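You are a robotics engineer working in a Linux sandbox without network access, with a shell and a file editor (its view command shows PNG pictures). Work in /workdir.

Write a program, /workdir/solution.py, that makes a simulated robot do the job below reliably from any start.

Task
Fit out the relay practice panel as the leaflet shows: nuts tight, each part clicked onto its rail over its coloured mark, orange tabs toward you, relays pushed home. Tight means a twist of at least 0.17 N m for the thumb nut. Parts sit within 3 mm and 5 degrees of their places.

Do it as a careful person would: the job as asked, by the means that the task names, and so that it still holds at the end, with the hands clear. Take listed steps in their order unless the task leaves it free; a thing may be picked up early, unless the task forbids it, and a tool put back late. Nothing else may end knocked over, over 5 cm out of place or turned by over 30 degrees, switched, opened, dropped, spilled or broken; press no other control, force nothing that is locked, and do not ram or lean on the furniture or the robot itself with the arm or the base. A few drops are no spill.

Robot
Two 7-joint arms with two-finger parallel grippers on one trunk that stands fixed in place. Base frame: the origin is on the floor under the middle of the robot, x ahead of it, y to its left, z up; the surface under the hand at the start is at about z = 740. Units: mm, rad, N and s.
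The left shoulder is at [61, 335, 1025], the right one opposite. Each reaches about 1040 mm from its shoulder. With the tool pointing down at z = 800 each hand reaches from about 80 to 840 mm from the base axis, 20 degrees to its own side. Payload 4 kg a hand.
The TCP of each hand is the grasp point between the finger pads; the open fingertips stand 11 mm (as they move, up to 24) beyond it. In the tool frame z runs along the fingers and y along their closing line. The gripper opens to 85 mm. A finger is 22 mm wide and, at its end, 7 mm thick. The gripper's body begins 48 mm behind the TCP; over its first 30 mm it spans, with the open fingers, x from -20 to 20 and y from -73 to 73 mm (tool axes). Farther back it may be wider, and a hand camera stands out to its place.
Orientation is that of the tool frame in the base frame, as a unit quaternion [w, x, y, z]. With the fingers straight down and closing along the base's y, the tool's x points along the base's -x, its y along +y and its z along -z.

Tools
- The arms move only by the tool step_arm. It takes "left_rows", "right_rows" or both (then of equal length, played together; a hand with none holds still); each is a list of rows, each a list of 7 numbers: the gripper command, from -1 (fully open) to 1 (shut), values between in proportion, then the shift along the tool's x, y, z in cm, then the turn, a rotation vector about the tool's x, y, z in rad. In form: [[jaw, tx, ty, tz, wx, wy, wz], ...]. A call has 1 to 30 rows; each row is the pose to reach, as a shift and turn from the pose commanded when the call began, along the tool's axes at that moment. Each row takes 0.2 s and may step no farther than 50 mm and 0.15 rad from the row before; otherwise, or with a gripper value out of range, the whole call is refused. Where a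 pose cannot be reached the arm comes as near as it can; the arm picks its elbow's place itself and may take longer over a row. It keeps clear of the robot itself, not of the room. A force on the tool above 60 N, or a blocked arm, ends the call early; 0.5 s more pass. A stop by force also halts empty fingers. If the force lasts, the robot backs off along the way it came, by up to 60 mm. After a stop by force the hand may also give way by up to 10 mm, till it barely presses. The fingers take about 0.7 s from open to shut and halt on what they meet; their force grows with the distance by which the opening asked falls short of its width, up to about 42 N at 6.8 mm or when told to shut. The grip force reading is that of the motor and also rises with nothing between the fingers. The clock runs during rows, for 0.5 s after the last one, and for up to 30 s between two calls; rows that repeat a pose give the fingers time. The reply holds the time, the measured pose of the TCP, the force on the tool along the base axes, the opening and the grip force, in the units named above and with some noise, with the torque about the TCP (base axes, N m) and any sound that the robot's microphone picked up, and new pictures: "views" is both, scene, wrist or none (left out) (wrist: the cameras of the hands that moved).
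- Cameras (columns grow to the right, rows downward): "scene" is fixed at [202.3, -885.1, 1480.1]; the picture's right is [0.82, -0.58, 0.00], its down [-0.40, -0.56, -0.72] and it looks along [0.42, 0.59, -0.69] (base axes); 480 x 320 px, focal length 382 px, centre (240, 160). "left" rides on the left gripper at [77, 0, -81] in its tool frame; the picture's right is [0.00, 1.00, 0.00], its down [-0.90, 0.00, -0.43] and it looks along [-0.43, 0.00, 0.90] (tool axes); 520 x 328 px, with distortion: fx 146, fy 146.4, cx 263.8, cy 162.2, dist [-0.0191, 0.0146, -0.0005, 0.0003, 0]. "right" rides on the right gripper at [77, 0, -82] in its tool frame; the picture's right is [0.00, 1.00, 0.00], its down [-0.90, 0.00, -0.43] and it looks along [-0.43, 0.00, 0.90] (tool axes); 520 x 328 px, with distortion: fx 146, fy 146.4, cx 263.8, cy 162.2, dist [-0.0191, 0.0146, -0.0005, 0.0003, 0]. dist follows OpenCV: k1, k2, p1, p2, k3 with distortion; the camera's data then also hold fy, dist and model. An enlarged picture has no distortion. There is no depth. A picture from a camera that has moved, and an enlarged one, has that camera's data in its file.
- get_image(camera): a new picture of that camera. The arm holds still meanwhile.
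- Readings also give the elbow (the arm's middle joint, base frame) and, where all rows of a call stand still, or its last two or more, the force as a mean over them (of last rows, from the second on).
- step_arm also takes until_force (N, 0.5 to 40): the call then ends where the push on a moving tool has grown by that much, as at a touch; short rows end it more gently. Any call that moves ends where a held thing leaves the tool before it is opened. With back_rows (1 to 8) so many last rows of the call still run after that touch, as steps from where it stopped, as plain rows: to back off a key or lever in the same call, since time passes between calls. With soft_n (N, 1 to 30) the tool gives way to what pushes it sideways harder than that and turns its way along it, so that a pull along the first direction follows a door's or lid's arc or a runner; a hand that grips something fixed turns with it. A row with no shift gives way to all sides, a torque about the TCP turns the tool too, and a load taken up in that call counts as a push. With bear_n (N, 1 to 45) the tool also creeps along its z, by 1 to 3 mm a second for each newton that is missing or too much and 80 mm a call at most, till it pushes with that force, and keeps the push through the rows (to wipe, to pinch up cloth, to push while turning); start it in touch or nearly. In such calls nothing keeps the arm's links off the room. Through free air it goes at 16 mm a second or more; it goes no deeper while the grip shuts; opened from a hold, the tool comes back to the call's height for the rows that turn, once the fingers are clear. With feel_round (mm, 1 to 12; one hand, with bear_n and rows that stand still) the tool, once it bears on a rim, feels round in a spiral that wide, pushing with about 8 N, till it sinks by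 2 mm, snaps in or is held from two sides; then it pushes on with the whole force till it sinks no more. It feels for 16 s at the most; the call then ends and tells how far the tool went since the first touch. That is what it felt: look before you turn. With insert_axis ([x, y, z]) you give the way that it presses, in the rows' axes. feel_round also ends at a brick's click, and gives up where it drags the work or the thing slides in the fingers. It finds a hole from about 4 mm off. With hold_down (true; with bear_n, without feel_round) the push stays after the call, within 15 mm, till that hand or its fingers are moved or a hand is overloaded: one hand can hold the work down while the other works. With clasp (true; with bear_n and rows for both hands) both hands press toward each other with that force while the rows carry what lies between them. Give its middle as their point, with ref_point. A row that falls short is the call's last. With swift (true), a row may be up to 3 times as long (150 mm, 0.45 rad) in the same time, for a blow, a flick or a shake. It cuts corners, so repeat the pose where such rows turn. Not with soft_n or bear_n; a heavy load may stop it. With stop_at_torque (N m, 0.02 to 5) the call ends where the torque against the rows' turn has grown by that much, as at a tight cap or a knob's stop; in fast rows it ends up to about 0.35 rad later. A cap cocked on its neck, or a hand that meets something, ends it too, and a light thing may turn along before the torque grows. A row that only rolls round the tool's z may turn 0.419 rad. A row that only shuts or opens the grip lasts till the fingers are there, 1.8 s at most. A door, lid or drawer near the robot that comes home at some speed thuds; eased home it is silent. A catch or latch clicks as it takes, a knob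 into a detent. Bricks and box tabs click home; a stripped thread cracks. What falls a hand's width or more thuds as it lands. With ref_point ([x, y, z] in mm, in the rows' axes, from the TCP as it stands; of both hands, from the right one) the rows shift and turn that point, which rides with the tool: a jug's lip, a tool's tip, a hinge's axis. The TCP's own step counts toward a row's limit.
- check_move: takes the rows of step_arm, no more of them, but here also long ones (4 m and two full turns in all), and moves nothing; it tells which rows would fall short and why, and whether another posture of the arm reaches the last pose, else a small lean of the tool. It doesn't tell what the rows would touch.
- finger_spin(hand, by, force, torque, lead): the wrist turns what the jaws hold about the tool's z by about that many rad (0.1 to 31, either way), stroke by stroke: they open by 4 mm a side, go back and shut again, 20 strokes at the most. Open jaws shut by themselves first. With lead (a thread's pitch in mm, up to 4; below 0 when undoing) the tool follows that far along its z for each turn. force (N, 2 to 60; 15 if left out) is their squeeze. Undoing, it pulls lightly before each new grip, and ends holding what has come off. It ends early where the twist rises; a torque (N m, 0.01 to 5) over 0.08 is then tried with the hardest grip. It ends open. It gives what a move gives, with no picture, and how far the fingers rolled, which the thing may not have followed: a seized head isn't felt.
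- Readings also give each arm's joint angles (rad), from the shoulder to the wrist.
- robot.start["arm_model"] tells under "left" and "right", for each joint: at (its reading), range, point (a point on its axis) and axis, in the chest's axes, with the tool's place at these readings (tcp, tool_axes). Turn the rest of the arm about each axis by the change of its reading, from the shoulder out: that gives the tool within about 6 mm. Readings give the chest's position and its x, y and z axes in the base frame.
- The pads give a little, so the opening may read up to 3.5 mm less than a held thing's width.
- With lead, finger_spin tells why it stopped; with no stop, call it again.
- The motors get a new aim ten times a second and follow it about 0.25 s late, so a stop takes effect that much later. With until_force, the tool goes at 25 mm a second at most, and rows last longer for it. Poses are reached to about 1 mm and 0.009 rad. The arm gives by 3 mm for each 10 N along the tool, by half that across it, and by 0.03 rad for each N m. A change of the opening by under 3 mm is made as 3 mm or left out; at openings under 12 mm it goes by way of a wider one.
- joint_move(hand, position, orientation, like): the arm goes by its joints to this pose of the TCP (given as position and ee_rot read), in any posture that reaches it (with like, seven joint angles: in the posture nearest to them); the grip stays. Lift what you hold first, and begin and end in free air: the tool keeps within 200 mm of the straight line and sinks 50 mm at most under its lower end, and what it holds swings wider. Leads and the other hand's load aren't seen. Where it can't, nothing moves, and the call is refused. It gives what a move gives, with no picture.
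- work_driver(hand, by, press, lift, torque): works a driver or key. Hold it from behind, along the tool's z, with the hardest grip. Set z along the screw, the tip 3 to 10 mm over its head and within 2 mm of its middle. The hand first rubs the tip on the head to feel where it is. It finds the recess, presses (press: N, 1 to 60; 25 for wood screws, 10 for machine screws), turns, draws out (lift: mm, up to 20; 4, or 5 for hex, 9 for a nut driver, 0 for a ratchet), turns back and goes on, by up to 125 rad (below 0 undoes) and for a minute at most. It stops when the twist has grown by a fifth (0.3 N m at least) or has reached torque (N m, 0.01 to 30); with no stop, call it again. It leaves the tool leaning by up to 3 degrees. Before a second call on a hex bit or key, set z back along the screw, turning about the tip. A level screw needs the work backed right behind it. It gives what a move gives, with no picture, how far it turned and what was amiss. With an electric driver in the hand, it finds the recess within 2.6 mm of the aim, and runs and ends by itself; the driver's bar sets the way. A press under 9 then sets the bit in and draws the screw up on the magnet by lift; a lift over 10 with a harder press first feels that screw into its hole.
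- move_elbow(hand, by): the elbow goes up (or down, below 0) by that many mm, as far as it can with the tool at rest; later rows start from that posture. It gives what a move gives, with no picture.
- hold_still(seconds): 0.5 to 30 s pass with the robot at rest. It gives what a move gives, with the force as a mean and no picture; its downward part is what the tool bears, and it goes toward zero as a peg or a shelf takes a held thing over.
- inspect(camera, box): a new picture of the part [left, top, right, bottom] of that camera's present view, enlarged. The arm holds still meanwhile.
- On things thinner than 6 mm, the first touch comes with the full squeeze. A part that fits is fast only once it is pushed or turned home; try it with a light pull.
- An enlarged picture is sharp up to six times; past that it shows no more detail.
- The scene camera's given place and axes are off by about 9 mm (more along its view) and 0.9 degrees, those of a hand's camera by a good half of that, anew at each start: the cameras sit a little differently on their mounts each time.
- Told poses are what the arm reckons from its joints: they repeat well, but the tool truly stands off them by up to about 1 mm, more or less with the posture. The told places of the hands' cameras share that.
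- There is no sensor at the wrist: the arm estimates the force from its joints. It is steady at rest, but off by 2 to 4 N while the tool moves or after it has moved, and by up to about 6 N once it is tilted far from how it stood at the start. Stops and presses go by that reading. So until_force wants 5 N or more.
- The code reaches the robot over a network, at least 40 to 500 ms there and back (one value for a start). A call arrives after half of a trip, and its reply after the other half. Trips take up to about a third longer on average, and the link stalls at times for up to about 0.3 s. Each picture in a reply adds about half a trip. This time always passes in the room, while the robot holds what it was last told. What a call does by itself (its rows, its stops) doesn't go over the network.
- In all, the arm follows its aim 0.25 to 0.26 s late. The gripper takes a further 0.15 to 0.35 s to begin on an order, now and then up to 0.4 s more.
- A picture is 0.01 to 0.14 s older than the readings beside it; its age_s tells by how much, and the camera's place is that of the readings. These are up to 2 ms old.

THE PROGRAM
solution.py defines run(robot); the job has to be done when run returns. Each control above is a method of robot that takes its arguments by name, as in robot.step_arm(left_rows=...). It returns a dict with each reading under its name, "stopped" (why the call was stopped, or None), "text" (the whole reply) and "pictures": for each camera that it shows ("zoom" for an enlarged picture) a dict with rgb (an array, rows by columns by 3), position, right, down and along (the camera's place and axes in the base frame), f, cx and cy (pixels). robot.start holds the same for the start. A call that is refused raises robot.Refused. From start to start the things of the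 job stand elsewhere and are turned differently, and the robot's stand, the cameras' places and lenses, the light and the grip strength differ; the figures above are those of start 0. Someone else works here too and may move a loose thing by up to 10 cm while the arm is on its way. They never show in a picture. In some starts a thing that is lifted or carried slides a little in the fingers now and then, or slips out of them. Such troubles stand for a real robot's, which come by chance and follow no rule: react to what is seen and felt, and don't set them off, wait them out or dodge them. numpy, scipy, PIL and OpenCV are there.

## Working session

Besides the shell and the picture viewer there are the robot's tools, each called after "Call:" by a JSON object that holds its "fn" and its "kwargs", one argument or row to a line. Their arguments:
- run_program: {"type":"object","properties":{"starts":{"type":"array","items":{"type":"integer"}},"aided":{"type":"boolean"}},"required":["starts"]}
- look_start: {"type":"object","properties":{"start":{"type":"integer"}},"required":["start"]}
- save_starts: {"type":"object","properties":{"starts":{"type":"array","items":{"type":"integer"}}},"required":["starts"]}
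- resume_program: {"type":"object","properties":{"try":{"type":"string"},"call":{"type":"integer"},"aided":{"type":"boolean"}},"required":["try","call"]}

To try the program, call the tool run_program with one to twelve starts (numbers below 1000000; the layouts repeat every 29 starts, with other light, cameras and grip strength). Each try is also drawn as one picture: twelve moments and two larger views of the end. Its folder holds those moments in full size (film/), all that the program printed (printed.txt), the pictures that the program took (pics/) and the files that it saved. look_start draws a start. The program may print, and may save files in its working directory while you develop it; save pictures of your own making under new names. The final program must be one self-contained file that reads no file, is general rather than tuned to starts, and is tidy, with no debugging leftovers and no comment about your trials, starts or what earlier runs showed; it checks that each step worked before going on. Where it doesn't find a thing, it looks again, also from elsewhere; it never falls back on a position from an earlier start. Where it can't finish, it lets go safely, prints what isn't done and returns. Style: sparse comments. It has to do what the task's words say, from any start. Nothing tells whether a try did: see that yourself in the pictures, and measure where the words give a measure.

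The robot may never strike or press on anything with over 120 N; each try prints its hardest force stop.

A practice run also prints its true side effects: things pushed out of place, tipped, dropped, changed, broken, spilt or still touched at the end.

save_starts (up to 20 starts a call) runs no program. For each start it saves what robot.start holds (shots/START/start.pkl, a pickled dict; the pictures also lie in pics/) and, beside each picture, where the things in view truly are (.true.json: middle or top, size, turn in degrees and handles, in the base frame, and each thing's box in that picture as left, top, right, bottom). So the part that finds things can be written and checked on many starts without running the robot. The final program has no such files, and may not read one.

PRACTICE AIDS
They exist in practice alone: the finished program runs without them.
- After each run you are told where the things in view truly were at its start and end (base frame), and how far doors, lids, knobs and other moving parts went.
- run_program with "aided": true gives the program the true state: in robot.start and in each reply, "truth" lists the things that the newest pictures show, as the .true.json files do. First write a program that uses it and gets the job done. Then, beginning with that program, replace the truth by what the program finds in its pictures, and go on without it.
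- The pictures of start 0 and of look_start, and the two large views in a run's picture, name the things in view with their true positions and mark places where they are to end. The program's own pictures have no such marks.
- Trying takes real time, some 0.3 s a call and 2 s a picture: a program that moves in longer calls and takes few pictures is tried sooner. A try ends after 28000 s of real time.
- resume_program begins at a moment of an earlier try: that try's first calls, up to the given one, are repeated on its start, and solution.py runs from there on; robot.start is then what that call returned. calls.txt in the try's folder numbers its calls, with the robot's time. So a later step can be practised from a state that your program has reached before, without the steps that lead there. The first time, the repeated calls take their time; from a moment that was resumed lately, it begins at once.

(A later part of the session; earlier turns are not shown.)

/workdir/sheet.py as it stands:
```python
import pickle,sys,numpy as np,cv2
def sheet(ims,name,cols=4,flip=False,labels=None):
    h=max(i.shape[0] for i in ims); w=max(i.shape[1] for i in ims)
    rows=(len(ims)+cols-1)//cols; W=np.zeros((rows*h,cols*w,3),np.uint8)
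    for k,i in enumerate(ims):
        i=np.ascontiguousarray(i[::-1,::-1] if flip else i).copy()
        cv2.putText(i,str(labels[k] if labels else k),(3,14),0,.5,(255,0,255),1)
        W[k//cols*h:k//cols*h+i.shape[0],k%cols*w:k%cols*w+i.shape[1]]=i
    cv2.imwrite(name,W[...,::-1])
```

View /workdir/runs/031_start60/film.png

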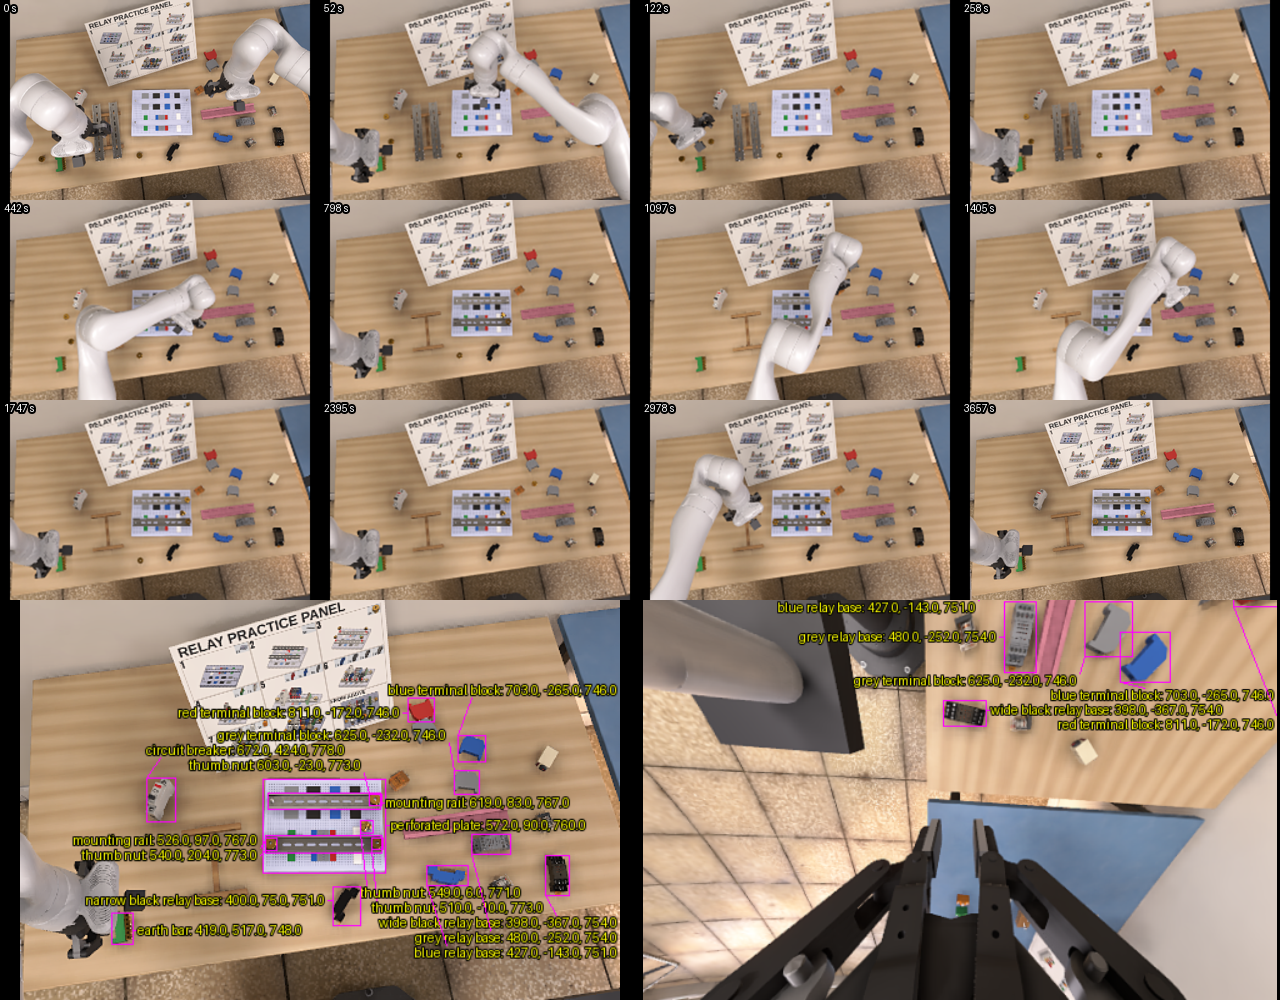

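```bash
cd /workdir && cat > seq.py <<'E'
import sys,glob,os,cv2,numpy as np
from sheet import sheet
d,a,b=sys.argv[1],int(sys.argv[2]),int(sys.argv[3]); sc=float(sys.argv[4]) if len(sys.argv)>4 else 0.4
n=lambda f:int(os.path.basename(f).split('_')[0])
fs=[f for f in sorted(glob.glob(f'runs/{d}/pics/*_zoom.png'),key=n) if a<=n(f)<=b]
ims=[cv2.resize(cv2.imread(f)[...,::-1],None,fx=sc,fy=sc,interpolation=cv2.INTER_AREA) for f in fs]
sheet(ims,'v/seq.png',cols=int(1700/(520*sc)),flip=True,labels=[n(f) for f in fs]); print(len(fs))
E
python3 seq.py 031_start60 285 500; cat runs/031_start60/pics/$(ls runs/031_start60/pics | grep json | sed -n 100p); cat src/t_log.py
```

```text
68
{"position": [589.5, -198.8, 1076.6], "right": [0.4811, 0.8767, -0.0031], "down": [0.7916, -0.4328, 0.4313], "along": [0.3767, -0.2099, -0.9022], "f": 275.3, "cx": 205.2, "cy": 243.1, "age_s": 0.041}

import pickle,time,builtins,traceback,resource
np.set_printoptions(precision=1,suppress=True,linewidth=200)
cv2.setNumThreads(1)
DEG=np.array([1,1,1,57.3,57.3,57.3])
NAME={k:n for n,k in KINDS.items()}; NAME[CHANNEL_KIND]='channel'
LOG=open('log.txt','w',buffering=1); STATE=dict(clock=0,calls=0,truth=None,pic=0)
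def log(*a): builtins.print('%4d %5.0f'%(STATE['calls'],STATE['clock']),*[('%.2f'%x if isinstance(x,(float,np.floating)) else x) for x in a],file=LOG)
SHAPES={id(v):n for n,v in list(globals().items()) if isinstance(v,Shape)}
def dump(v): return dict(png=cv2.imencode('.png',v.rgb)[1],f=v.f,c=v.centre,camera=v.camera,tool=v.tool,wood=v.wood,gap=v.gap,truth=v.truth,n=v.n,blockers=[(SHAPES[id(s)],f) for s,f in v.blockers[2:] if id(s) in SHAPES])
def save(tag,**d):
    b=pickle.dumps((tag,d)); STATE['bytes']=STATE.get('bytes',0)+len(b); open('data%02d.pkl'%(STATE['bytes']//25e6),'ab').write(b)
class Spy:
    def __init__(s,r): s.r=r; s.start=r.start; s.Refused=r.Refused
    def __getattr__(s,n):
        def f(**k):
            STATE['calls']+=1
            r=getattr(s.r,n)(**k); STATE['clock']=r.get('clock',STATE['clock']); STATE['reply']=r
            if n=='inspect': STATE['truth']=r.get('truth')
            extra=[l for l in r['text'].split('\n') if 'heard' in l or 'out of reach' in l]
            if r['stopped'] and 'as much as was asked' not in r['stopped'] or extra: log('     >',n,r['stopped'],extra)
            return r
        return f
def spy(owner,name):
    def deco(g):
        f=owner[name] if isinstance(owner,dict) else getattr(owner,name)
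        h=lambda *a,**k: g(f,*a,**k)
        owner.__setitem__(name,h) if isinstance(owner,dict) else setattr(owner,name,h)
    return deco
@spy(Arm,'look')
def _(f,a,*r,**k):
    v=f(a,*r,**k); v.gap=a.gap; v.truth=STATE['truth']; v.n=STATE['calls']; return v
@spy(Trouble,'__init__')
def _(f,s,*a): log('TROUBLE',*a,'@',' '.join(x.name for x in traceback.extract_stack()[:-2] if x.name not in('_','<lambda>'))[-70:]); f(s,*a)
@spy(globals(),'solve_mount')
def _(f,s): r=f(s); log('mount',r[0][:3,3],r[1][:3,3],np.degrees(heading(r[1])),r[2]); return r
@spy(globals(),'identify')
def _(f,kinds,place,views,*a,**k):
    t=time.process_time(); th=f(kinds,place,views,*a,**k)
    log('identify',np.array(place[:2]),len(kinds),'->',*([NAME[th.kind],th.likeness,th.middle,th.votes] if th else [None]),'%.1fs'%(time.process_time()-t))
    if len(views)==2: save('identify',place=place,views=[dump(v) for v in views],name=th and NAME[th.kind],frame=th and th.frame)
    return th
@spy(Bench,'take_stock')
def _(f,b,views,*a):
    save('stock',views=[dump(v) for v in views]); f(b,views,*a); log('stock: missing',[NAME[k] for k in b.missing()])
@spy(Bench,'sweep')
def _(f,b,*a):
    r=f(b,*a); save('sweep',views=[dump(v) for v in sum(r.values(),[])]); return r
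@spy(globals(),'search_plate')
def _(f,s,v,*a):
    r=f(s,v,*a); save('search_plate',views=[dump(v)]); log('search_plate',r[0][:3,3],np.degrees(heading(r[0])),r[1]); return r
def gs(g): return 'y%s z%s w%.0f'%(g.tool[:3,1].round().astype(int),g.tool[:3,2],g.width)
def snap(b): save('bench',plate=b.plate,top=b.top,fixtures=[(SHAPES[id(s)],f) for s,f in b.fixtures],loose=[(NAME[t.kind],t.frame,t.votes,t.likeness) for t in b.loose],fitted=[(NAME[t.kind],t.frame) for t in b.fitted],arms=[(a.mount_error,a.wood) for a in b.arms],start=STATE.pop('start',None),calls=STATE['calls'])
@spy(Fitter,'fit_part')
def _(f,b,st): log('=====',st.name,'real %.0f cpu %.0f'%(time.time()-T0,time.process_time())); snap(b); return f(b,st)
@spy(Fitter,'turn_to_face')
def _(f,b): log('===== turn'); snap(b); return f(b)
@spy(Fitter,'pick')
def _(f,b,t,h): log('pick',NAME[t.kind],t.middle,h.arm.name,gs(h.grip),'cost',h.cost,'room',h.room); return f(b,t,h)
@spy(Fitter,'take')
def _(f,b,a,t,g):
    e=offset(t.frame@g.tool,a.tool)*DEG
    try: return f(b,a,t,g)
    finally: log('  take',e,'gap',a.gap,'F',a.force)
@spy(Fitter,'hand_over')
def _(f,b,a,h): log('hand_over',h.frame[:3,3],gs(h.grip),h.cost); return f(b,a,h)
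@spy(Fitter,'set_aside')
def _(f,b,a,*w): a.load and log('set_aside'); return f(b,a,*w)
@spy(Fitter,'seat')
def _(f,b,a,s):
    log('seat',a.name,gs(a.grip)); STATE['seat']=(b,s)
    try: return f(b,a,s)
    finally: STATE['seat']=None
@spy(Fitter,'press_on_top')
def _(f,*a): log('PRESS ON TOP'); return f(*a)
@spy(Fitter,'check_load')
def _(f,*a):
    x=f(*a)
    if not x: log('  SHIFTED',a[1].load.in_doubt)
    return x
def where(a):
    b,s=STATE['seat']; p=inv(b.plate)@a.held; return np.r_[(p-s)[:3,3],rotvec(p[:3,:3]@s[:3,:3].T)]*DEG
@spy(Arm,'feel')
def _(f,a,*r,**k):
    x=f(a,*r,**k)
    if STATE.get('seat') and a.load and (x or where(a)[2]<8): log('  touch' if x else '  no touch',where(a),'F',a.force)
    elif x: log('  touch',offset(r[0],a.tool)*DEG,a.force)
    return x
@spy(Fitter,'push_home')
def _(f,b,a,*u):
    STATE['trace']=tr=[]; x=f(b,a,*u); STATE['trace']=None; log('  push',x,' '.join('%.1f:%.0f'%(w[2],F[2]) for w,F in tr),'side',tr[-2][1][:2] if len(tr)>1 else '',where(a)); return x
@spy(Arm,'call')
def _(f,a,c,**k):
    r=f(a,c,**k)
    if STATE.get('trace') is not None: STATE['trace'].append((where(a),a.force))
    if c=='finger_spin': log('  spin',r.get('fingers rolled'),r.get('strokes'),a.gap,a.force,r.get(a.name+'_torque'))
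    return r
@spy(globals(),'fit_in_hand')
def _(f,s,g,v):
    x,sc=f(s,g,v); log('  held',np.r_[v.tool[:3,:3].T@(apply(x,s.middle)-apply(g,s.middle)),v.tool[:3,:3].T@rotvec(x[:3,:3]@g[:3,:3].T)]*DEG,sc); save('held',shape=SHAPES[id(s)],guess=g,frame=x,views=[dump(v)]); return x,sc
@spy(Thing,'orient')
def _(f,t,vs):
    was=t.votes.any(); x=f(t,vs)
    if x and was: log('  GUISE CHANGED',t.votes)
    return x
@spy(globals(),'track_plate')
def _(f,s,v,g):
    x=f(s,v,g)
    if x is None or apart(g,x)[0]>2: log('  plate',None if x is None else offset(g,x)*DEG); save('plate',guess=g,frame=x,views=[dump(v)])
    return x
@spy(Fitter,'measure')
def _(f,b,a,t,*r):
    e,sc=f(b,a,t,*r); log('  SEATED',e*DEG,sc); return e,sc
@spy(Planner,'stroke')
def _(f,b,p): x=f(b,p); log('stroke',x[0].name,x[1][:2,3],len(x[2]),len(p),p[-1][:2,3],np.degrees(heading(p[-1]))); return x
@spy(globals(),'find_tumbled')
def _(f,kind,place,views,known,*a):
    t=time.process_time(); th=f(kind,place,views,known,*a)
    log('tumbled',NAME[kind],np.array(place),'->',*([th.likeness,th.middle,th.frame[2,:3],th.votes] if th else [None]),'%.1fs'%(time.process_time()-t))
    save('tumbled',place=place,views=[dump(v) for v in views],name=NAME[kind],frame=th and th.frame,known=[(SHAPES[id(s)],x) for s,x in known],patch=a[0] if a else None)
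    return th
@spy(globals(),'changed_patches')
def _(f,a,b,s,z):
    r=f(a,b,s,z); log('changes',[len(p) for p in r]); save('changes',views=[dump(a),dump(b)],shape=SHAPES[id(s)],frame=z); return r
@spy(Fitter,'recover')
def _(f,b):
    import sys
    e=sys.exc_info()[1]
    if e is not None and not isinstance(e,Trouble): log('TROUBLE Traceback',traceback.format_exc())
    return f(b)
```

View /workdir/v/seq.png

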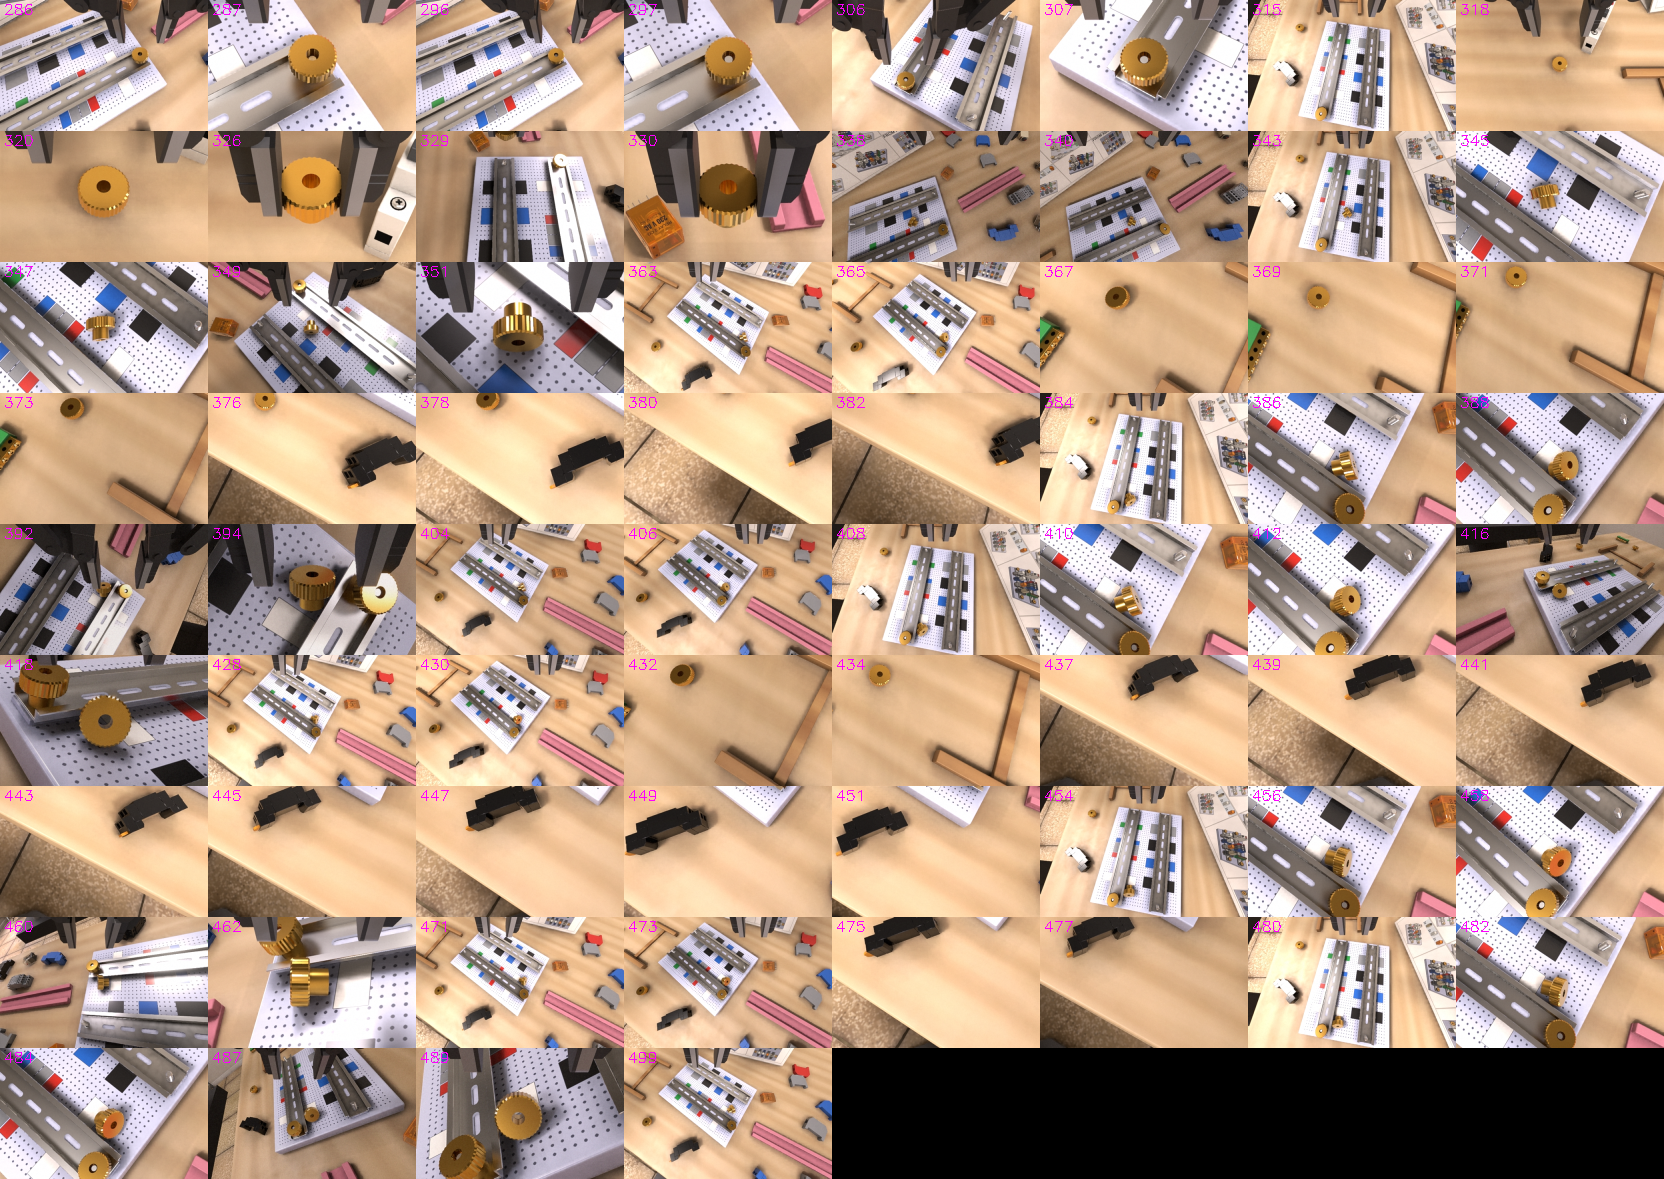

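```bash
cd /workdir && sed -n '288,325p' runs/031_start60/calls.txt | tr '\n' ';'; echo; sed -n '345,382p' runs/031_start60/calls.txt | tr '\n' ';'; echo; sed -n '410,450p' runs/031_start60/calls.txt | tr '\n' ';'; echo; sed -n '1230,1250p;1520,1550p' runs/031_start60/calls.txt | tr '\n' ';'; cat src/d_kinds.py
```

```text
288 622.1 s step_arm;289 624.1 s step_arm;290 624.3 s inspect;291 624.8 s inspect;292 630.8 s step_arm;293 632.0 s hold_still;294 633.3 s hold_still;295 634.8 s step_arm;296 638.4 s step_arm;297 641.4 s step_arm;298 641.6 s inspect;299 643.4 s step_arm;300 643.7 s inspect;301 647.5 s step_arm;302 650.3 s step_arm;303 650.6 s inspect;304 653.4 s step_arm;305 653.6 s inspect;306 655.6 s step_arm;307 655.9 s inspect;308 667.9 s step_arm;309 668.1 s inspect;310 669.8 s step_arm;311 670.0 s inspect;312 672.7 s step_arm;313 673.9 s step_arm;314 675.6 s step_arm;315 677.0 s step_arm;316 678.5 s step_arm;317 679.7 s hold_still;318 681.0 s hold_still;319 682.5 s step_arm;320 684.0 s step_arm;321 689.9 s step_arm;322 690.2 s inspect;323 692.2 s step_arm;324 692.4 s inspect;325 695.7 s step_arm;
345 743.7 s step_arm;346 743.9 s inspect;347 753.2 s step_arm;348 756.7 s step_arm;349 756.9 s inspect;350 758.6 s step_arm;351 758.8 s inspect;352 761.5 s step_arm;353 762.9 s step_arm;354 764.6 s step_arm;355 765.9 s hold_still;356 767.1 s hold_still;357 769.1 s step_arm;358 771.0 s step_arm;359 774.3 s step_arm;360 777.3 s step_arm;361 777.5 s inspect;362 779.8 s step_arm;363 780.0 s inspect;364 783.0 s step_arm;365 783.2 s inspect;366 786.0 s step_arm;367 786.3 s inspect;368 788.4 s step_arm;369 788.6 s inspect;370 798.3 s step_arm;371 803.0 s step_arm;372 803.2 s inspect;373 805.0 s step_arm;374 805.2 s inspect;375 807.7 s step_arm;376 808.9 s step_arm;377 810.6 s step_arm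;378 811.9 s hold_still;379 813.1 s hold_still;380 815.0 s step_arm;381 817.0 s step_arm;382 821.6 s step_arm;
410 890.6 s inspect;411 892.7 s step_arm;412 892.9 s inspect;413 903.2 s step_arm;414 903.5 s inspect;415 905.2 s step_arm;416 905.5 s inspect;417 908.0 s step_arm;418 909.3 s step_arm;419 910.9 s step_arm;420 912.1 s hold_still;421 913.3 s hold_still;422 914.9 s step_arm;423 916.8 s step_arm;424 921.9 s step_arm;425 922.2 s inspect;426 924.2 s step_arm;427 924.5 s inspect;428 927.0 s step_arm;429 927.2 s inspect;430 929.1 s step_arm;431 929.4 s inspect;432 939.0 s step_arm;433 939.3 s inspect;434 942.1 s step_arm;435 942.3 s inspect;436 944.3 s step_arm;437 944.6 s inspect;438 955.9 s step_arm;439 962.6 s step_arm;440 962.8 s inspect;441 964.5 s step_arm;442 964.8 s inspect;443 967.5 s step_arm;444 968.8 s step_arm;445 970.2 s step_arm;446 971.5 s hold_still;447 972.7 s hold_still;448 974.2 s step_arm;449 976.2 s step_arm;450 983.1 s step_arm;
1230 2695.3 s step_arm;1231 2695.6 s inspect;1232 2699.4 s step_arm;1233 2702.7 s step_arm;1234 2703.0 s inspect;1235 2705.0 s step_arm;1236 2705.2 s inspect;1237 2707.1 s step_arm;1238 2707.4 s inspect;1239 2717.8 s step_arm;1240 2718.1 s inspect;1241 2719.7 s step_arm;1242 2720.0 s inspect;1243 2722.6 s step_arm;1244 2723.7 s step_arm;1245 2725.6 s step_arm;1246 2726.8 s hold_still;1247 2728.0 s hold_still;1248 2729.6 s step_arm;1249 2731.5 s step_arm;1250 2734.6 s step_arm;1520 3307.8 s step_arm;1521 3308.1 s inspect;1522 3318.1 s step_arm;1523 3318.3 s inspect;1524 3320.0 s step_arm;1525 3320.3 s inspect;1526 3322.8 s step_arm;1527 3324.1 s step_arm;1528 3326.1 s step_arm;1529 3327.3 s hold_still;1530 3328.5 s hold_still;1531 3330.1 s step_arm;1532 3332.0 s step_arm;1533 3334.5 s step_arm;1534 3334.7 s inspect;1535 3336.7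 s step_arm;1536 3336.9 s inspect;1537 3339.0 s step_arm;1538 3339.2 s inspect;1539 3341.2 s step_arm;1540 3341.4 s inspect;1541 3351.0 s step_arm;1542 3351.3 s inspect;1543 3353.2 s step_arm;1544 3353.5 s inspect;1545 3355.5 s step_arm;1546 3355.7 s inspect;1547 3367.9 s hold_still;1548 3369.2 s hold_still;1549 3378.4 s hold_still;1550 3379.6 s hold_still;

# ---------------------------------------------------------------- kinds of parts

UPRIGHT, ON_SIDE, ON_END, OVERTURNED = np.eye(4), turn(y=PI / 2), turn(x=PI / 2), turn(y=PI)
HALF_TURN = [np.eye(4), turn(z=PI)]
TILTS = (0, 0.25, -0.25, 0.5, -0.5, 0.75, -0.75)


@dataclasses.dataclass(eq=False)
class Grip:
    tool: np.ndarray
    width: float
    cost: float


def pinch(closing, approach, tip, width, cost=0.0, corner=11):
    """Tool poses in a part's frame, both ways round and tilted, with the fingers' corners no deeper than tip."""
    grips = []
    for flip, tilt in itertools.product(HALF_TURN, TILTS):
        straight = pose(tip - 6 * approach, np.c_[np.cross(closing, approach), closing, approach]) @ flip
        deeper = (6 - corner * abs(np.sin(tilt))) / np.cos(tilt)
        grips.append(Grip(straight @ turn(y=tilt) @ shift(z=deeper - finger_reach(width)), width, cost + 4 * abs(tilt)))
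    return grips


def side_pinch(closing, across, depth, z, width, cost=0.0):
    return [grip for way in (across, -across) for grip in pinch(closing, way, way * depth + z * Z, width, cost)]


@functools.lru_cache(None)
def nips(shape):
    """Shallow grips all round a part, for when it lies where its usual grips have no room."""
    if shape is NUT:
        return [grip for way in ring(1, 0, n=12) for grip in pinch(np.cross(way, Z), way, 4 * way + 13.3 * Z, 23, 3)
                + pinch(Z, way, 9 * Z, 18, 4) + pinch(way, -Z, 12 * Z, 23, 2)]
    if shape is RAIL:
        return [grip for x in (-105, -70, 70, 105)
                for grip in pinch(Y, -Z, (x, 0, 3), 35, abs(x) / 20) + pinch(Y, Z, (x, 0, 5), 27, abs(x) / 20)]
    cores = {BLOCK: [(0, slab(6, 25, FOOT, 42)), (1, slab(6, 25, 0, 33.8))],
             BREAKER: [(0, slab(8.75, 40, FOOT, 49.6)), (0, slab(8.75, 22.3, 49.6, 67.8)),
                       (1, slab(8.75, 22.3, 59, 67.8)), (2, box(-8.75, 8.75, 5, 6, FOOT, 67.8))],
             EARTH_BAR: [(0, slab(7.9, 28.2, FOOT, 25.3)), (1, slab(7.9, 28.2, 0, 25.3))]}
    for base, half in ((NARROW_BASE, 11.25), (WIDE_BASE, 14.6)):
        cores[base] = [(0, slab(half, 33, FOOT, 26.8)), (2, slab(half, 6, FOOT, SOCKET))]
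    half_x, half_y, top = shape.corners.max(0)
    relay = [(0, shape.solids[0]), (1, shape.solids[0]), (2, slab(half_x, half_y, -PIN_LENGTH, top))]
    grips = []
    for axis, core in cores.get(shape, relay):
        middle, size, closing = core.mean(0), np.ptp(core, axis=0), np.eye(3)[axis]
        for way in (sign * np.roll(closing, k) for k in (1, 2) for sign in (1, -1)):
            across = np.cross(way, closing)
            for side in (0, -1, 1):
                tip = middle + way * (7.5 - size / 2) + side * across * np.maximum(size / 2 - 2, 0)
                grips += pinch(closing, way, tip, size[axis], 3 + abs(side) + axis)
    return grips


def patch_cue(points, weights, bias):
    """Evidence from -1 to 1 that some points of a part have a telling tint."""
    def cue(shape, frame, view):
        seen = points[view.shows_on(shape, frame, points)]
        if not len(seen):
            return 0.0
        tints = tint(sample(view.rgb, view.project(apply(frame, seen)))) - view.wood
        return np.clip(tints @ weights + bias, -1, 1).sum() / (len(seen) + 1)
    return cue


def pin_cue(shape, frame, view):
    """Evidence from -1 to 1 that a relay's uneven pin rows run as its pose says."""
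    def faintest_pin(x, rows, zs):
        ys = np.arange(-1, 1.1, 0.25)[:, None, None] + rows[:, None] + (-1.1, 0, 1.1)
        tints = tint(sample(view.rgb, view.project(apply(frame, spots([x], ys.ravel(), zs))))) * (2, 2, 1)
        ridges = (-0.5, 1, -0.5) @ tints.reshape(*ys.shape, len(zs), 3).mean(3)
        return max(0, (ridges * unit(ridges.sum(1, keepdims=True))).sum(2).min(1).max())

    evidence = 0.0
    for x in (-PIN_X, PIN_X):
        zs = np.arange(0.75 - PIN_LENGTH, -1, 0.5)
        zs = zs[view.shows_on(shape, frame, spots([x], [0], zs))]
        if len(zs) > 2:
            right, mirrored = faintest_pin(x, PIN_ROWS, zs), faintest_pin(x, -PIN_ROWS, zs)
            evidence += 0.5 * (right - mirrored) / (right + mirrored + 0.03)
    return evidence


def spots(xs, ys, zs):
    return np.array(list(itertools.product(xs, ys, zs)), float)


DARK = (0, 0, -2.5), -1.6
TAB_CUE = patch_cue(np.vstack([spots((-3.5, 3.5), (-38.5, -40.5), (1.2, 3.6)), spots((-2, 2), (-42,), (1.2, 3.6)),
                               spots((-5, 5), (-38.5, -39.5, -40.5), (2.4,))]), (2, -2, 0), -1.1)


class Kind:
    """twins: turns that leave a part the same; guises: turns that only its cues tell apart."""

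    def __init__(self, shape, colour, spread, rests, grips, twins=HALF_TURN[:1], guises=HALF_TURN[:1], cues=()):
        self.shape, self.colour, self.colour_spread = shape, np.array(colour), np.array(spread)
        self.rests, self.tumbles = rests
        self.grips, self.twins, self.guises, self.cues = grips, twins, guises, cues


def block_kind(colour, spread):
    grips = (pinch(Y, -Z, (6.5, 0, 22.5), 50) + pinch(Y, -Z, (-6.5, 0, 22.5), 50) + side_pinch(Y, X, 4, 7.5, 50)
             + side_pinch(Z, X, 4, 26.8, 38.2, 1) + side_pinch(X, Y, -10, 8, 12, 1) + pinch(X, Z, 20 * Z, 12, 1))
    return Kind(BLOCK, colour, spread, ([ON_SIDE, UPRIGHT], [ON_END, OVERTURNED]), grips, twins=HALF_TURN)


def base_kind(shape, colour, spread):
    width = np.ptp(shape.corners[:, 0])
    grips = (pinch(X, -Z, 13 * Z, width) + pinch(Y, -Z, 18.5 * Z, 52, 1.5) + pinch(X, Z, 20 * Z, width)
             + side_pinch(Y, X, 6, 30.3, 52) + side_pinch(Z, X, 6, 18.25, 21.1, 1))
    return Kind(shape, colour, spread, ([ON_SIDE, UPRIGHT], [OVERTURNED]), grips, guises=HALF_TURN, cues=[TAB_CUE])


def relay_kind(shape, colour, spread, end_cue):
    thick, wide, high = np.ptp(shape.solids[0], axis=0)
    top = shape.corners[:, 2].max()
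    grips = (pinch(Y, -Z, 19.5 * Z, wide) + pinch(X, -Z, 19.5 * Z, thick, 1.5) + pinch(Y, Z, 12 * Z, wide)
             + side_pinch(Y, X, 5, 4, wide) + side_pinch(X, Y, 2, 4, thick)
             + side_pinch(Z, X, 7, (top - PIN_LENGTH) / 2, top + PIN_LENGTH, 6))
    guises = HALF_TURN + [shift(z=high) @ turn(x=PI), shift(z=high) @ turn(y=PI)]
    rests = [rest @ guise for rest in (ON_SIDE, ON_END) for guise in HALF_TURN], [OVERTURNED, UPRIGHT]
    return Kind(shape, colour, spread, rests, grips, guises=guises, cues=[end_cue, pin_cue])


KINDS = {
    "rail": Kind(RAIL, (-0.1, 0.15, -0.3), (0.2, 0.3, 2), ([UPRIGHT], [OVERTURNED]),
                 [grip for x in (0, -35, 35) for grip in pinch(Y, -Z, (x, 0, 1), 35, abs(x) / 25)]
                 + pinch(Y, Z, (35, 0, 5), 27, 1) + pinch(Y, Z, (35, 0, 12), 35), twins=HALF_TURN),
    "thumb nut": Kind(NUT, (0.15, -0.6, -0.65), (0.2, 0.35, 0.9), ([UPRIGHT, OVERTURNED], [ON_SIDE, turn(y=1.08)]),
                      [grip for way in ring(1, 0, n=12)[:6] for grip in pinch(way, -Z, 8.5 * Z, 23, corner=3)
                       + pinch(way, Z, 5.5 * Z, 14, corner=6.5)]
                      + [grip for grip in side_pinch(Y, X, 4, -5.5, 14) if -0.3 < grip.tool[2, 2] < 0.1],
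                      twins=[turn(z=a) for a in np.arange(4) * PI / 2]),
    "circuit breaker": Kind(BREAKER, (-0.12, 0.2, 0.1), (0.12, 0.15, 0.45), ([UPRIGHT, ON_SIDE], []),
                            pinch(X, -Z, 42 * Z, 17.5) + pinch(Y, -Z, 53 * Z, 44.6, 1.5)
                            + side_pinch(Y, X, 6, 63, 44.6),
                            guises=HALF_TURN, cues=[patch_cue(spots((-4, 0, 4), (14, 16), (67.8,)), (3, 0, 0), -0.7),
                                                    patch_cue(spots((-5.8, 0, 5.8), (-13, -11), (73, 76.5)), *DARK)]),
    "earth bar": Kind(EARTH_BAR, (-0.82, -0.39, -0.25), (0.45, 0.3, 0.6), ([ON_SIDE, UPRIGHT], []),
                      pinch(X, -Z, 13 * Z, 16) + pinch(Y, -Z, 13 * Z, 56, 1.5) + side_pinch(Y, X, 5.5, 13, 56)
                      + side_pinch(Z, X, 5.5, 22.7, 30, 1), twins=HALF_TURN),
    "red block": block_kind((0.9, 0.13, -0.9), (0.5, 0.3, 0.8)),
    "grey block": block_kind((-0.15, 0.24, -0.17), (0.12, 0.15, 0.5)),
    "blue block": block_kind((-0.63, 0.75, -0.45), (0.35, 0.35, 0.6)),
    "narrow black base": base_kind(NARROW_BASE, (-0.06, 0.11, -1.3), (0.15, 0.2, 0.5)),
    "blue base": base_kind(NARROW_BASE, (-0.58, 0.72, -0.48), (0.35, 0.35, 0.6)),
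    "wide black base": base_kind(WIDE_BASE, (-0.06, 0.11, -1.3), (0.15, 0.2, 0.5)),
    "grey base": base_kind(WIDE_BASE, (-0.13, 0.22, -0.3), (0.15, 0.2, 0.35)),
    "clear relay": relay_kind(CLEAR_RELAY, (-0.04, 0.09, -0.48), (0.15, 0.2, 0.6), patch_cue(
        np.vstack([spots((-10.3, 0, 10.3), (-11, -3, 2.5, 11), (0, 3)), spots((-5, 5), (-13.25, 13.25), (3,))]),
        *DARK)),
    "amber relay": relay_kind(AMBER_RELAY, (0.3, -0.55, -0.62), (0.2, 0.35, 0.6),
                              patch_cue(spots((-9, -2, 2, 9), (-11, -3, 2.5, 11), (0,)), (-2, 2, -1), -0.2)),
    "timer": relay_kind(TIMER, (-0.085, 0.075, 0.25), (0.1, 0.15, 0.4), patch_cue(
        np.vstack([spots((-8.2, -4, 0, 4, 8.2), (-4,), (48, 50.6)), spots((0,), (-12.2, 4.2), (48,))]), *DARK)),
}
CHANNEL_KIND = Kind(CHANNEL, (0.3, 0.35, -0.35), (0.2, 0.2, 0.6), ([UPRIGHT], []), [])

Step = collections.namedtuple("Step", "name kind seat")
ON_RAIL = STRIP + 7.5 - FOOT
SOCKET_Y = -47.3
RELAYS = {"narrow black base": "clear relay", "blue base": "clear relay",
          "wide black base": "amber relay", "grey base": "timer"}
STEPS = [Step(name, KINDS[name], shift(*place)) for name, *place in
         [("rail", 0, y, STRIP) for y in (RAIL_Y, -RAIL_Y)]
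         + [("thumb nut", *stud, STRIP + 1) for stud in STUDS]
         + [(name, *mark[:2], ON_RAIL) for name, marks in MARKS.items() for mark in marks]
         + [(name, MARKS[base][0][0], SOCKET_Y, ON_RAIL + SOCKET) for base, name in RELAYS.items()]]


class Thing:
    """A part, where it is, and what the pictures so far say for each of its guises."""

    def __init__(self, kind, frame, likeness=0.0, views=()):
        self.kind, self.shape, self.frame = kind, kind.shape, frame
        self.likeness, self.views = likeness, views
        self.votes = np.zeros(len(kind.guises))
        self.refused = self.in_doubt = False
        self.moves = 0

    @property
    def body(self):
        return self.shape, self.frame

    @property
    def middle(self):
        return apply(self.frame, self.shape.middle)

    def orient(self, views):
        """Turns the pose the way round that the cues favour; tells whether that changed it."""
        for view, cue in itertools.product(views, self.kind.cues):
            self.votes += view.scale(self.middle) * np.array([cue(self.shape, self.frame @ guise, view)
                                                              for guise in self.kind.guises])
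        best = int(self.votes.argmax())
        self.frame = self.frame @ self.kind.guises[best]
        self.votes = self.votes[np.arange(len(self.votes)) ^ best]
        return best != 0

    def refuse(self):
        """Notes that the part would not go home. A relay is first tried the other way round."""
        self.in_doubt = self.refused or pin_cue not in self.kind.cues
        self.refused = True
        if not self.in_doubt:
            self.votes[1] = self.votes[0] + 30
```

```bash
cd /workdir && python3 seq.py 031_start60 1290 1700; cat src/t_base.py src/t_run.py src/t_drop.py
```

```text
113
import pickle,time
np.set_printoptions(precision=2,suppress=True,linewidth=200)
def dump(v): return dict(picture=dict(rgb=v.rgb,f=v.f,cx=v.centre[0]+.5,cy=v.centre[1]+.5),camera=v.camera,tool=v.tool)
SHOTS=[]
def draw(v,items=()):
    im=v.rgb.copy()
    for s,T in items:
        for u in v.edges(s,T)[1]: cv2.circle(im,tuple(u.round().astype(int)),1,(0,255,0),-1)
    SHOTS.append(im); cols=min(3,len(SHOTS)); rows=(len(SHOTS)+2)//3; W=np.zeros((rows*328,cols*520,3),np.uint8)
    for k,i in enumerate(SHOTS): W[k//3*328:k//3*328+i.shape[0],k%3*520:k%3*520+i.shape[1]]=i[:328,:520]
    cv2.imwrite('sheet.png',W[...,::-1])
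def go(a,T):
    q=a.chain.solve(T)
    if q is None: raise Trouble('no ik')
    q0=a.joints; A=a.aim
    e0=offset(a.chain.forward(q0)[0],A)*(0,0,0,1,1,1); e1=offset(a.chain.forward(q)[0],T)*(0,0,0,1,1,1)
    def at(k): return pose(A[:3,3]*(1-k)+T[:3,3]*k,(a.chain.forward(q0*(1-k)+q*k)[0]@nudge(e0*(1-k)+e1*k))[:3,:3])
    fine=[at(k) for k in np.linspace(0,1,21)]
    n=int(20*max(max(d/45,r/.135) for d,r in map(apart,fine,fine[1:])))+1
    r=a.play([eased(a,at((k+1)/n)) for k in range(n)]); print('   go',n,'%.1f'%r['clock'],a.joints-q,np.array(apart(a.tool,T)))
home=lambda a: shift(400,a.side*400,1060)@turn(z=a.side*1.5)@DOWN
def setup(robot,s=0):
    arms=[Arm(robot,'left'),Arm(robot,'right')]
    cal=pickle.load(open(f'/workdir/runs/cal{s}.pkl','rb'))
    for a in arms: a.mount_error=cal[a.name]; a.plate=cal[a.name+'_plate']
    return arms
def patch(robot,s=0):
    st=pickle.load(open(f'/workdir/shots/{s}/start.pkl','rb'))
    now=robot.start
    robot.start=st
    arms=setup(robot,s)
    r=robot.hold_still(seconds=.5)
    for a in arms: a.read(r); a.aim=a.tool
    return arms
def grip(close,approach,tip,width):
    y=np.array(close,float); z=unit(np.array(approach,float))
    return pose(np.array(tip)-z*finger_reach(width),np.c_[np.cross(y,z),y,z])
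def brief(a,r,tag=''):
    extra={k:v for k,v in r.items() if not k.startswith(('left_','right_','chest','left joints','right joints','stopped in')) and k not in('text','pictures','truth','clock') and v is not None}
    print(tag,'t=%.1f'%r['clock'],a.tool[:3,3],'F',a.force,'T',r[a.name+'_torque'],'gap',a.gap,r[a.name+'_grip_force'],extra)
DEG=np.array([1,1,1,57.3,57.3,57.3])
def replate(a,P):
    v=a.look(P[:3,3]*.5+.5*(a.tool[:3,3]*(1,1,0)+(0,0,760)),100,[(a.load,a.tool@a.in_hand)] if a.load else []); P2,k=fit_dots(P,[v],FREE); print('   plate',offset(P,P2)*DEG,k); return P2
def xpick(a,S,T,G,w):
    a.asked=w+24
    go(a,shift(z=80)@T@G); a.set_gap(w+24)
    vs=[a.look(apply(T,S.middle),S.radius+8)]
    T,sc=fit(S,T,vs); print('found',T[:3,3],sc); 
    r=a.glide(T@G,60); r=a.set_gap(0); brief(a,r,'shut')
    a.load=S; a.in_hand=inv(a.tool)@T
    a.glide(eased(a,shift(z=110)@a.aim),settle=2); xheld(a)
def xheld(a):
    S=a.load
    v=a.look(apply(a.tool@a.in_hand,S.middle),S.radius); H=v.tool@a.in_hand
    H2,sc=fit(S,H,[v],FREE); print('held',offset(H,H2)*DEG,'%.2f %.2f'%(sc,edge_score(S,H,[v]))); draw(v,[(S,H)])
def xplace(a,P,goal,push=30):
    T=P@goal@inv(a.in_hand); go(a,eased(a,shift(z=100)@T)); a.glide(shift(z=25)@T,settle=2)
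    P=replate(a,P); T=P@goal@inv(a.in_hand); a.glide(shift(z=12)@T,30,settle=2); xheld(a)
    r=a.glide(shift(z=-3)@T,8,until_force=6); brief(a,r,'touch %.1f'%(a.tool[2,3]-T[2,3]))
    for k in range(16):
        r=a.glide(shift(z=-1.5)@a.aim,8,settle=2); print('   z %.1f %.1f'%(a.aim[2,3]-T[2,3],a.tool[2,3]-T[2,3]),a.force,[l for l in r['text'].split('\n') if not l.startswith(('left','right','chest','clock'))])
        if a.force[2]>push: break
    xheld(a)
    a.glide(shift(z=1)@a.tool,20); r=a.glide(shift(z=2)@a.aim,8,settle=2); brief(a,r,'pull')
    a.set_gap(a.gap+12); a.load=None; a.glide(shift(z=30)@a.aim); a.glide(eased(a,shift(z=70)@a.aim))
    return P

def eased(a,T):
    ax=unit(np.cross(T[:3,3]-a.chain.shoulder,(0,0,1)))
    for k in np.arange(0,1,.03):
        U=pose(T[:3,3],rotation(ax*k)@T[:3,:3])
        if a.chain.spans(U): return U
def xover(A,B,GB,w):
    S=A.load; GA=inv(A.in_hand)
    up=-unit(GA[:3,2]+GB[:3,2]); ab=unit(GA[:3,2]-GB[:3,2])*B.side
    Rm=np.array([np.cross(ab,up),ab,up])
    H=pose((470,0,930),Rm)@shift(*-S.middle)
    B.asked=w+20
    print('ik',A.chain.solve(H@GA),B.chain.solve(H@GB),'clear',min(clearance(s,f,hand(A.gap,H@GA)) for s,f in hand(w+20,H@GB)))
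    go(A,H@GA); go(B,H@GB@shift(z=-60)); B.set_gap(w+20); A.rest()
    H=A.tool@A.in_hand
    va=A.look(apply(H,S.middle),S.radius+5,hand(B.gap,B.tool)); vb=B.look(apply(H,S.middle),S.radius+5,hand(A.gap,A.tool))
    for vs in ([va],[vb],[va,vb]):
        H2,sc=fit(S,H,vs,FREE); print('over',offset(H,H2)*DEG,'%.2f'%sc)
    draw(va,[(S,H2)]); draw(vb,[(S,H2)]+hand(A.gap,A.tool))
    r=B.glide(H2@GB,40,settle=1); brief(B,r,'in'); print(offset(B.aim,B.tool))
    r=B.set_gap(0); brief(B,r,'shut'); A.read(r); brief(A,r,'giver')
    B.load=S; B.in_hand=inv(B.tool)@H2; A.load=None
    r=A.set_gap(A.gap+16); A.glide(A.aim@shift(z=-70)); go(A,home(A)); B.rest(); xheld(B)
final_run=run; T0=time.time()
def run(robot):
    STATE['start']=dict(robot.start)
    try: final_run(Spy(robot))
    except Exception: log(traceback.format_exc()); print('CRASHED')
    log('end real %.0f cpu %.0f MB %.0f'%(time.time()-T0,time.process_time(),resource.getrusage(0).ru_maxrss/1e3))


DROP=dict(n=0,searches=0); rng=np.random.default_rng(int(time.time()*1000)%100000)
@spy(Fitter,'tighten')
def _(f,b,nut,r): nut.frame=nut.frame@shift(z=THREAD); return True
class GiveUp(Exception): pass
@spy(Fitter,'search')
def _(f,b,p):
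    DROP['searches']+=1
    if DROP['searches']>4: raise GiveUp()
    f(b,p)
    if b.missing(): DROP['searches']+=2
@spy(Fitter,'seat')
def _(f,b,a,s):
    if DROP['n']:
        DROP['n']-=1
        b.travel(a,a.eased(shift(*rng.uniform(-45,45,2),HOVER)@b.plate@s@a.grip.tool))
        b.last_place=a.held[:3,3]; log('DROP',NAME[a.load.kind],b.last_place)
        a.set_gap(a.gap+20); a.load=None; a.rest(1); return False
    return f(b,a,s)
@spy(Fitter,'fit_part')
def _(f,b,st):
    DROP.update(n=int(rng.random()<(.5 if st.kind.shape in(RAIL,NUT) else .8)),searches=0)
    try: return f(b,st)
    except (GiveUp,Trouble) as e:
        log('GIVE UP',st.name,e); b.recover(); b.clear_hands()
        if st.kind.shape is RAIL: raise Trouble('rail')
        if not b.missing()[st.kind]: b.loose.remove(min((t for t in b.loose if t.kind is st.kind),key=lambda t:apart(t.frame,b.plate)[0]))
        DROP.setdefault('lost',collections.Counter()).update(b.missing())
@spy(Fitter,'missing')
def _(f,b): return f(b)-DROP.get('lost',collections.Counter())
```

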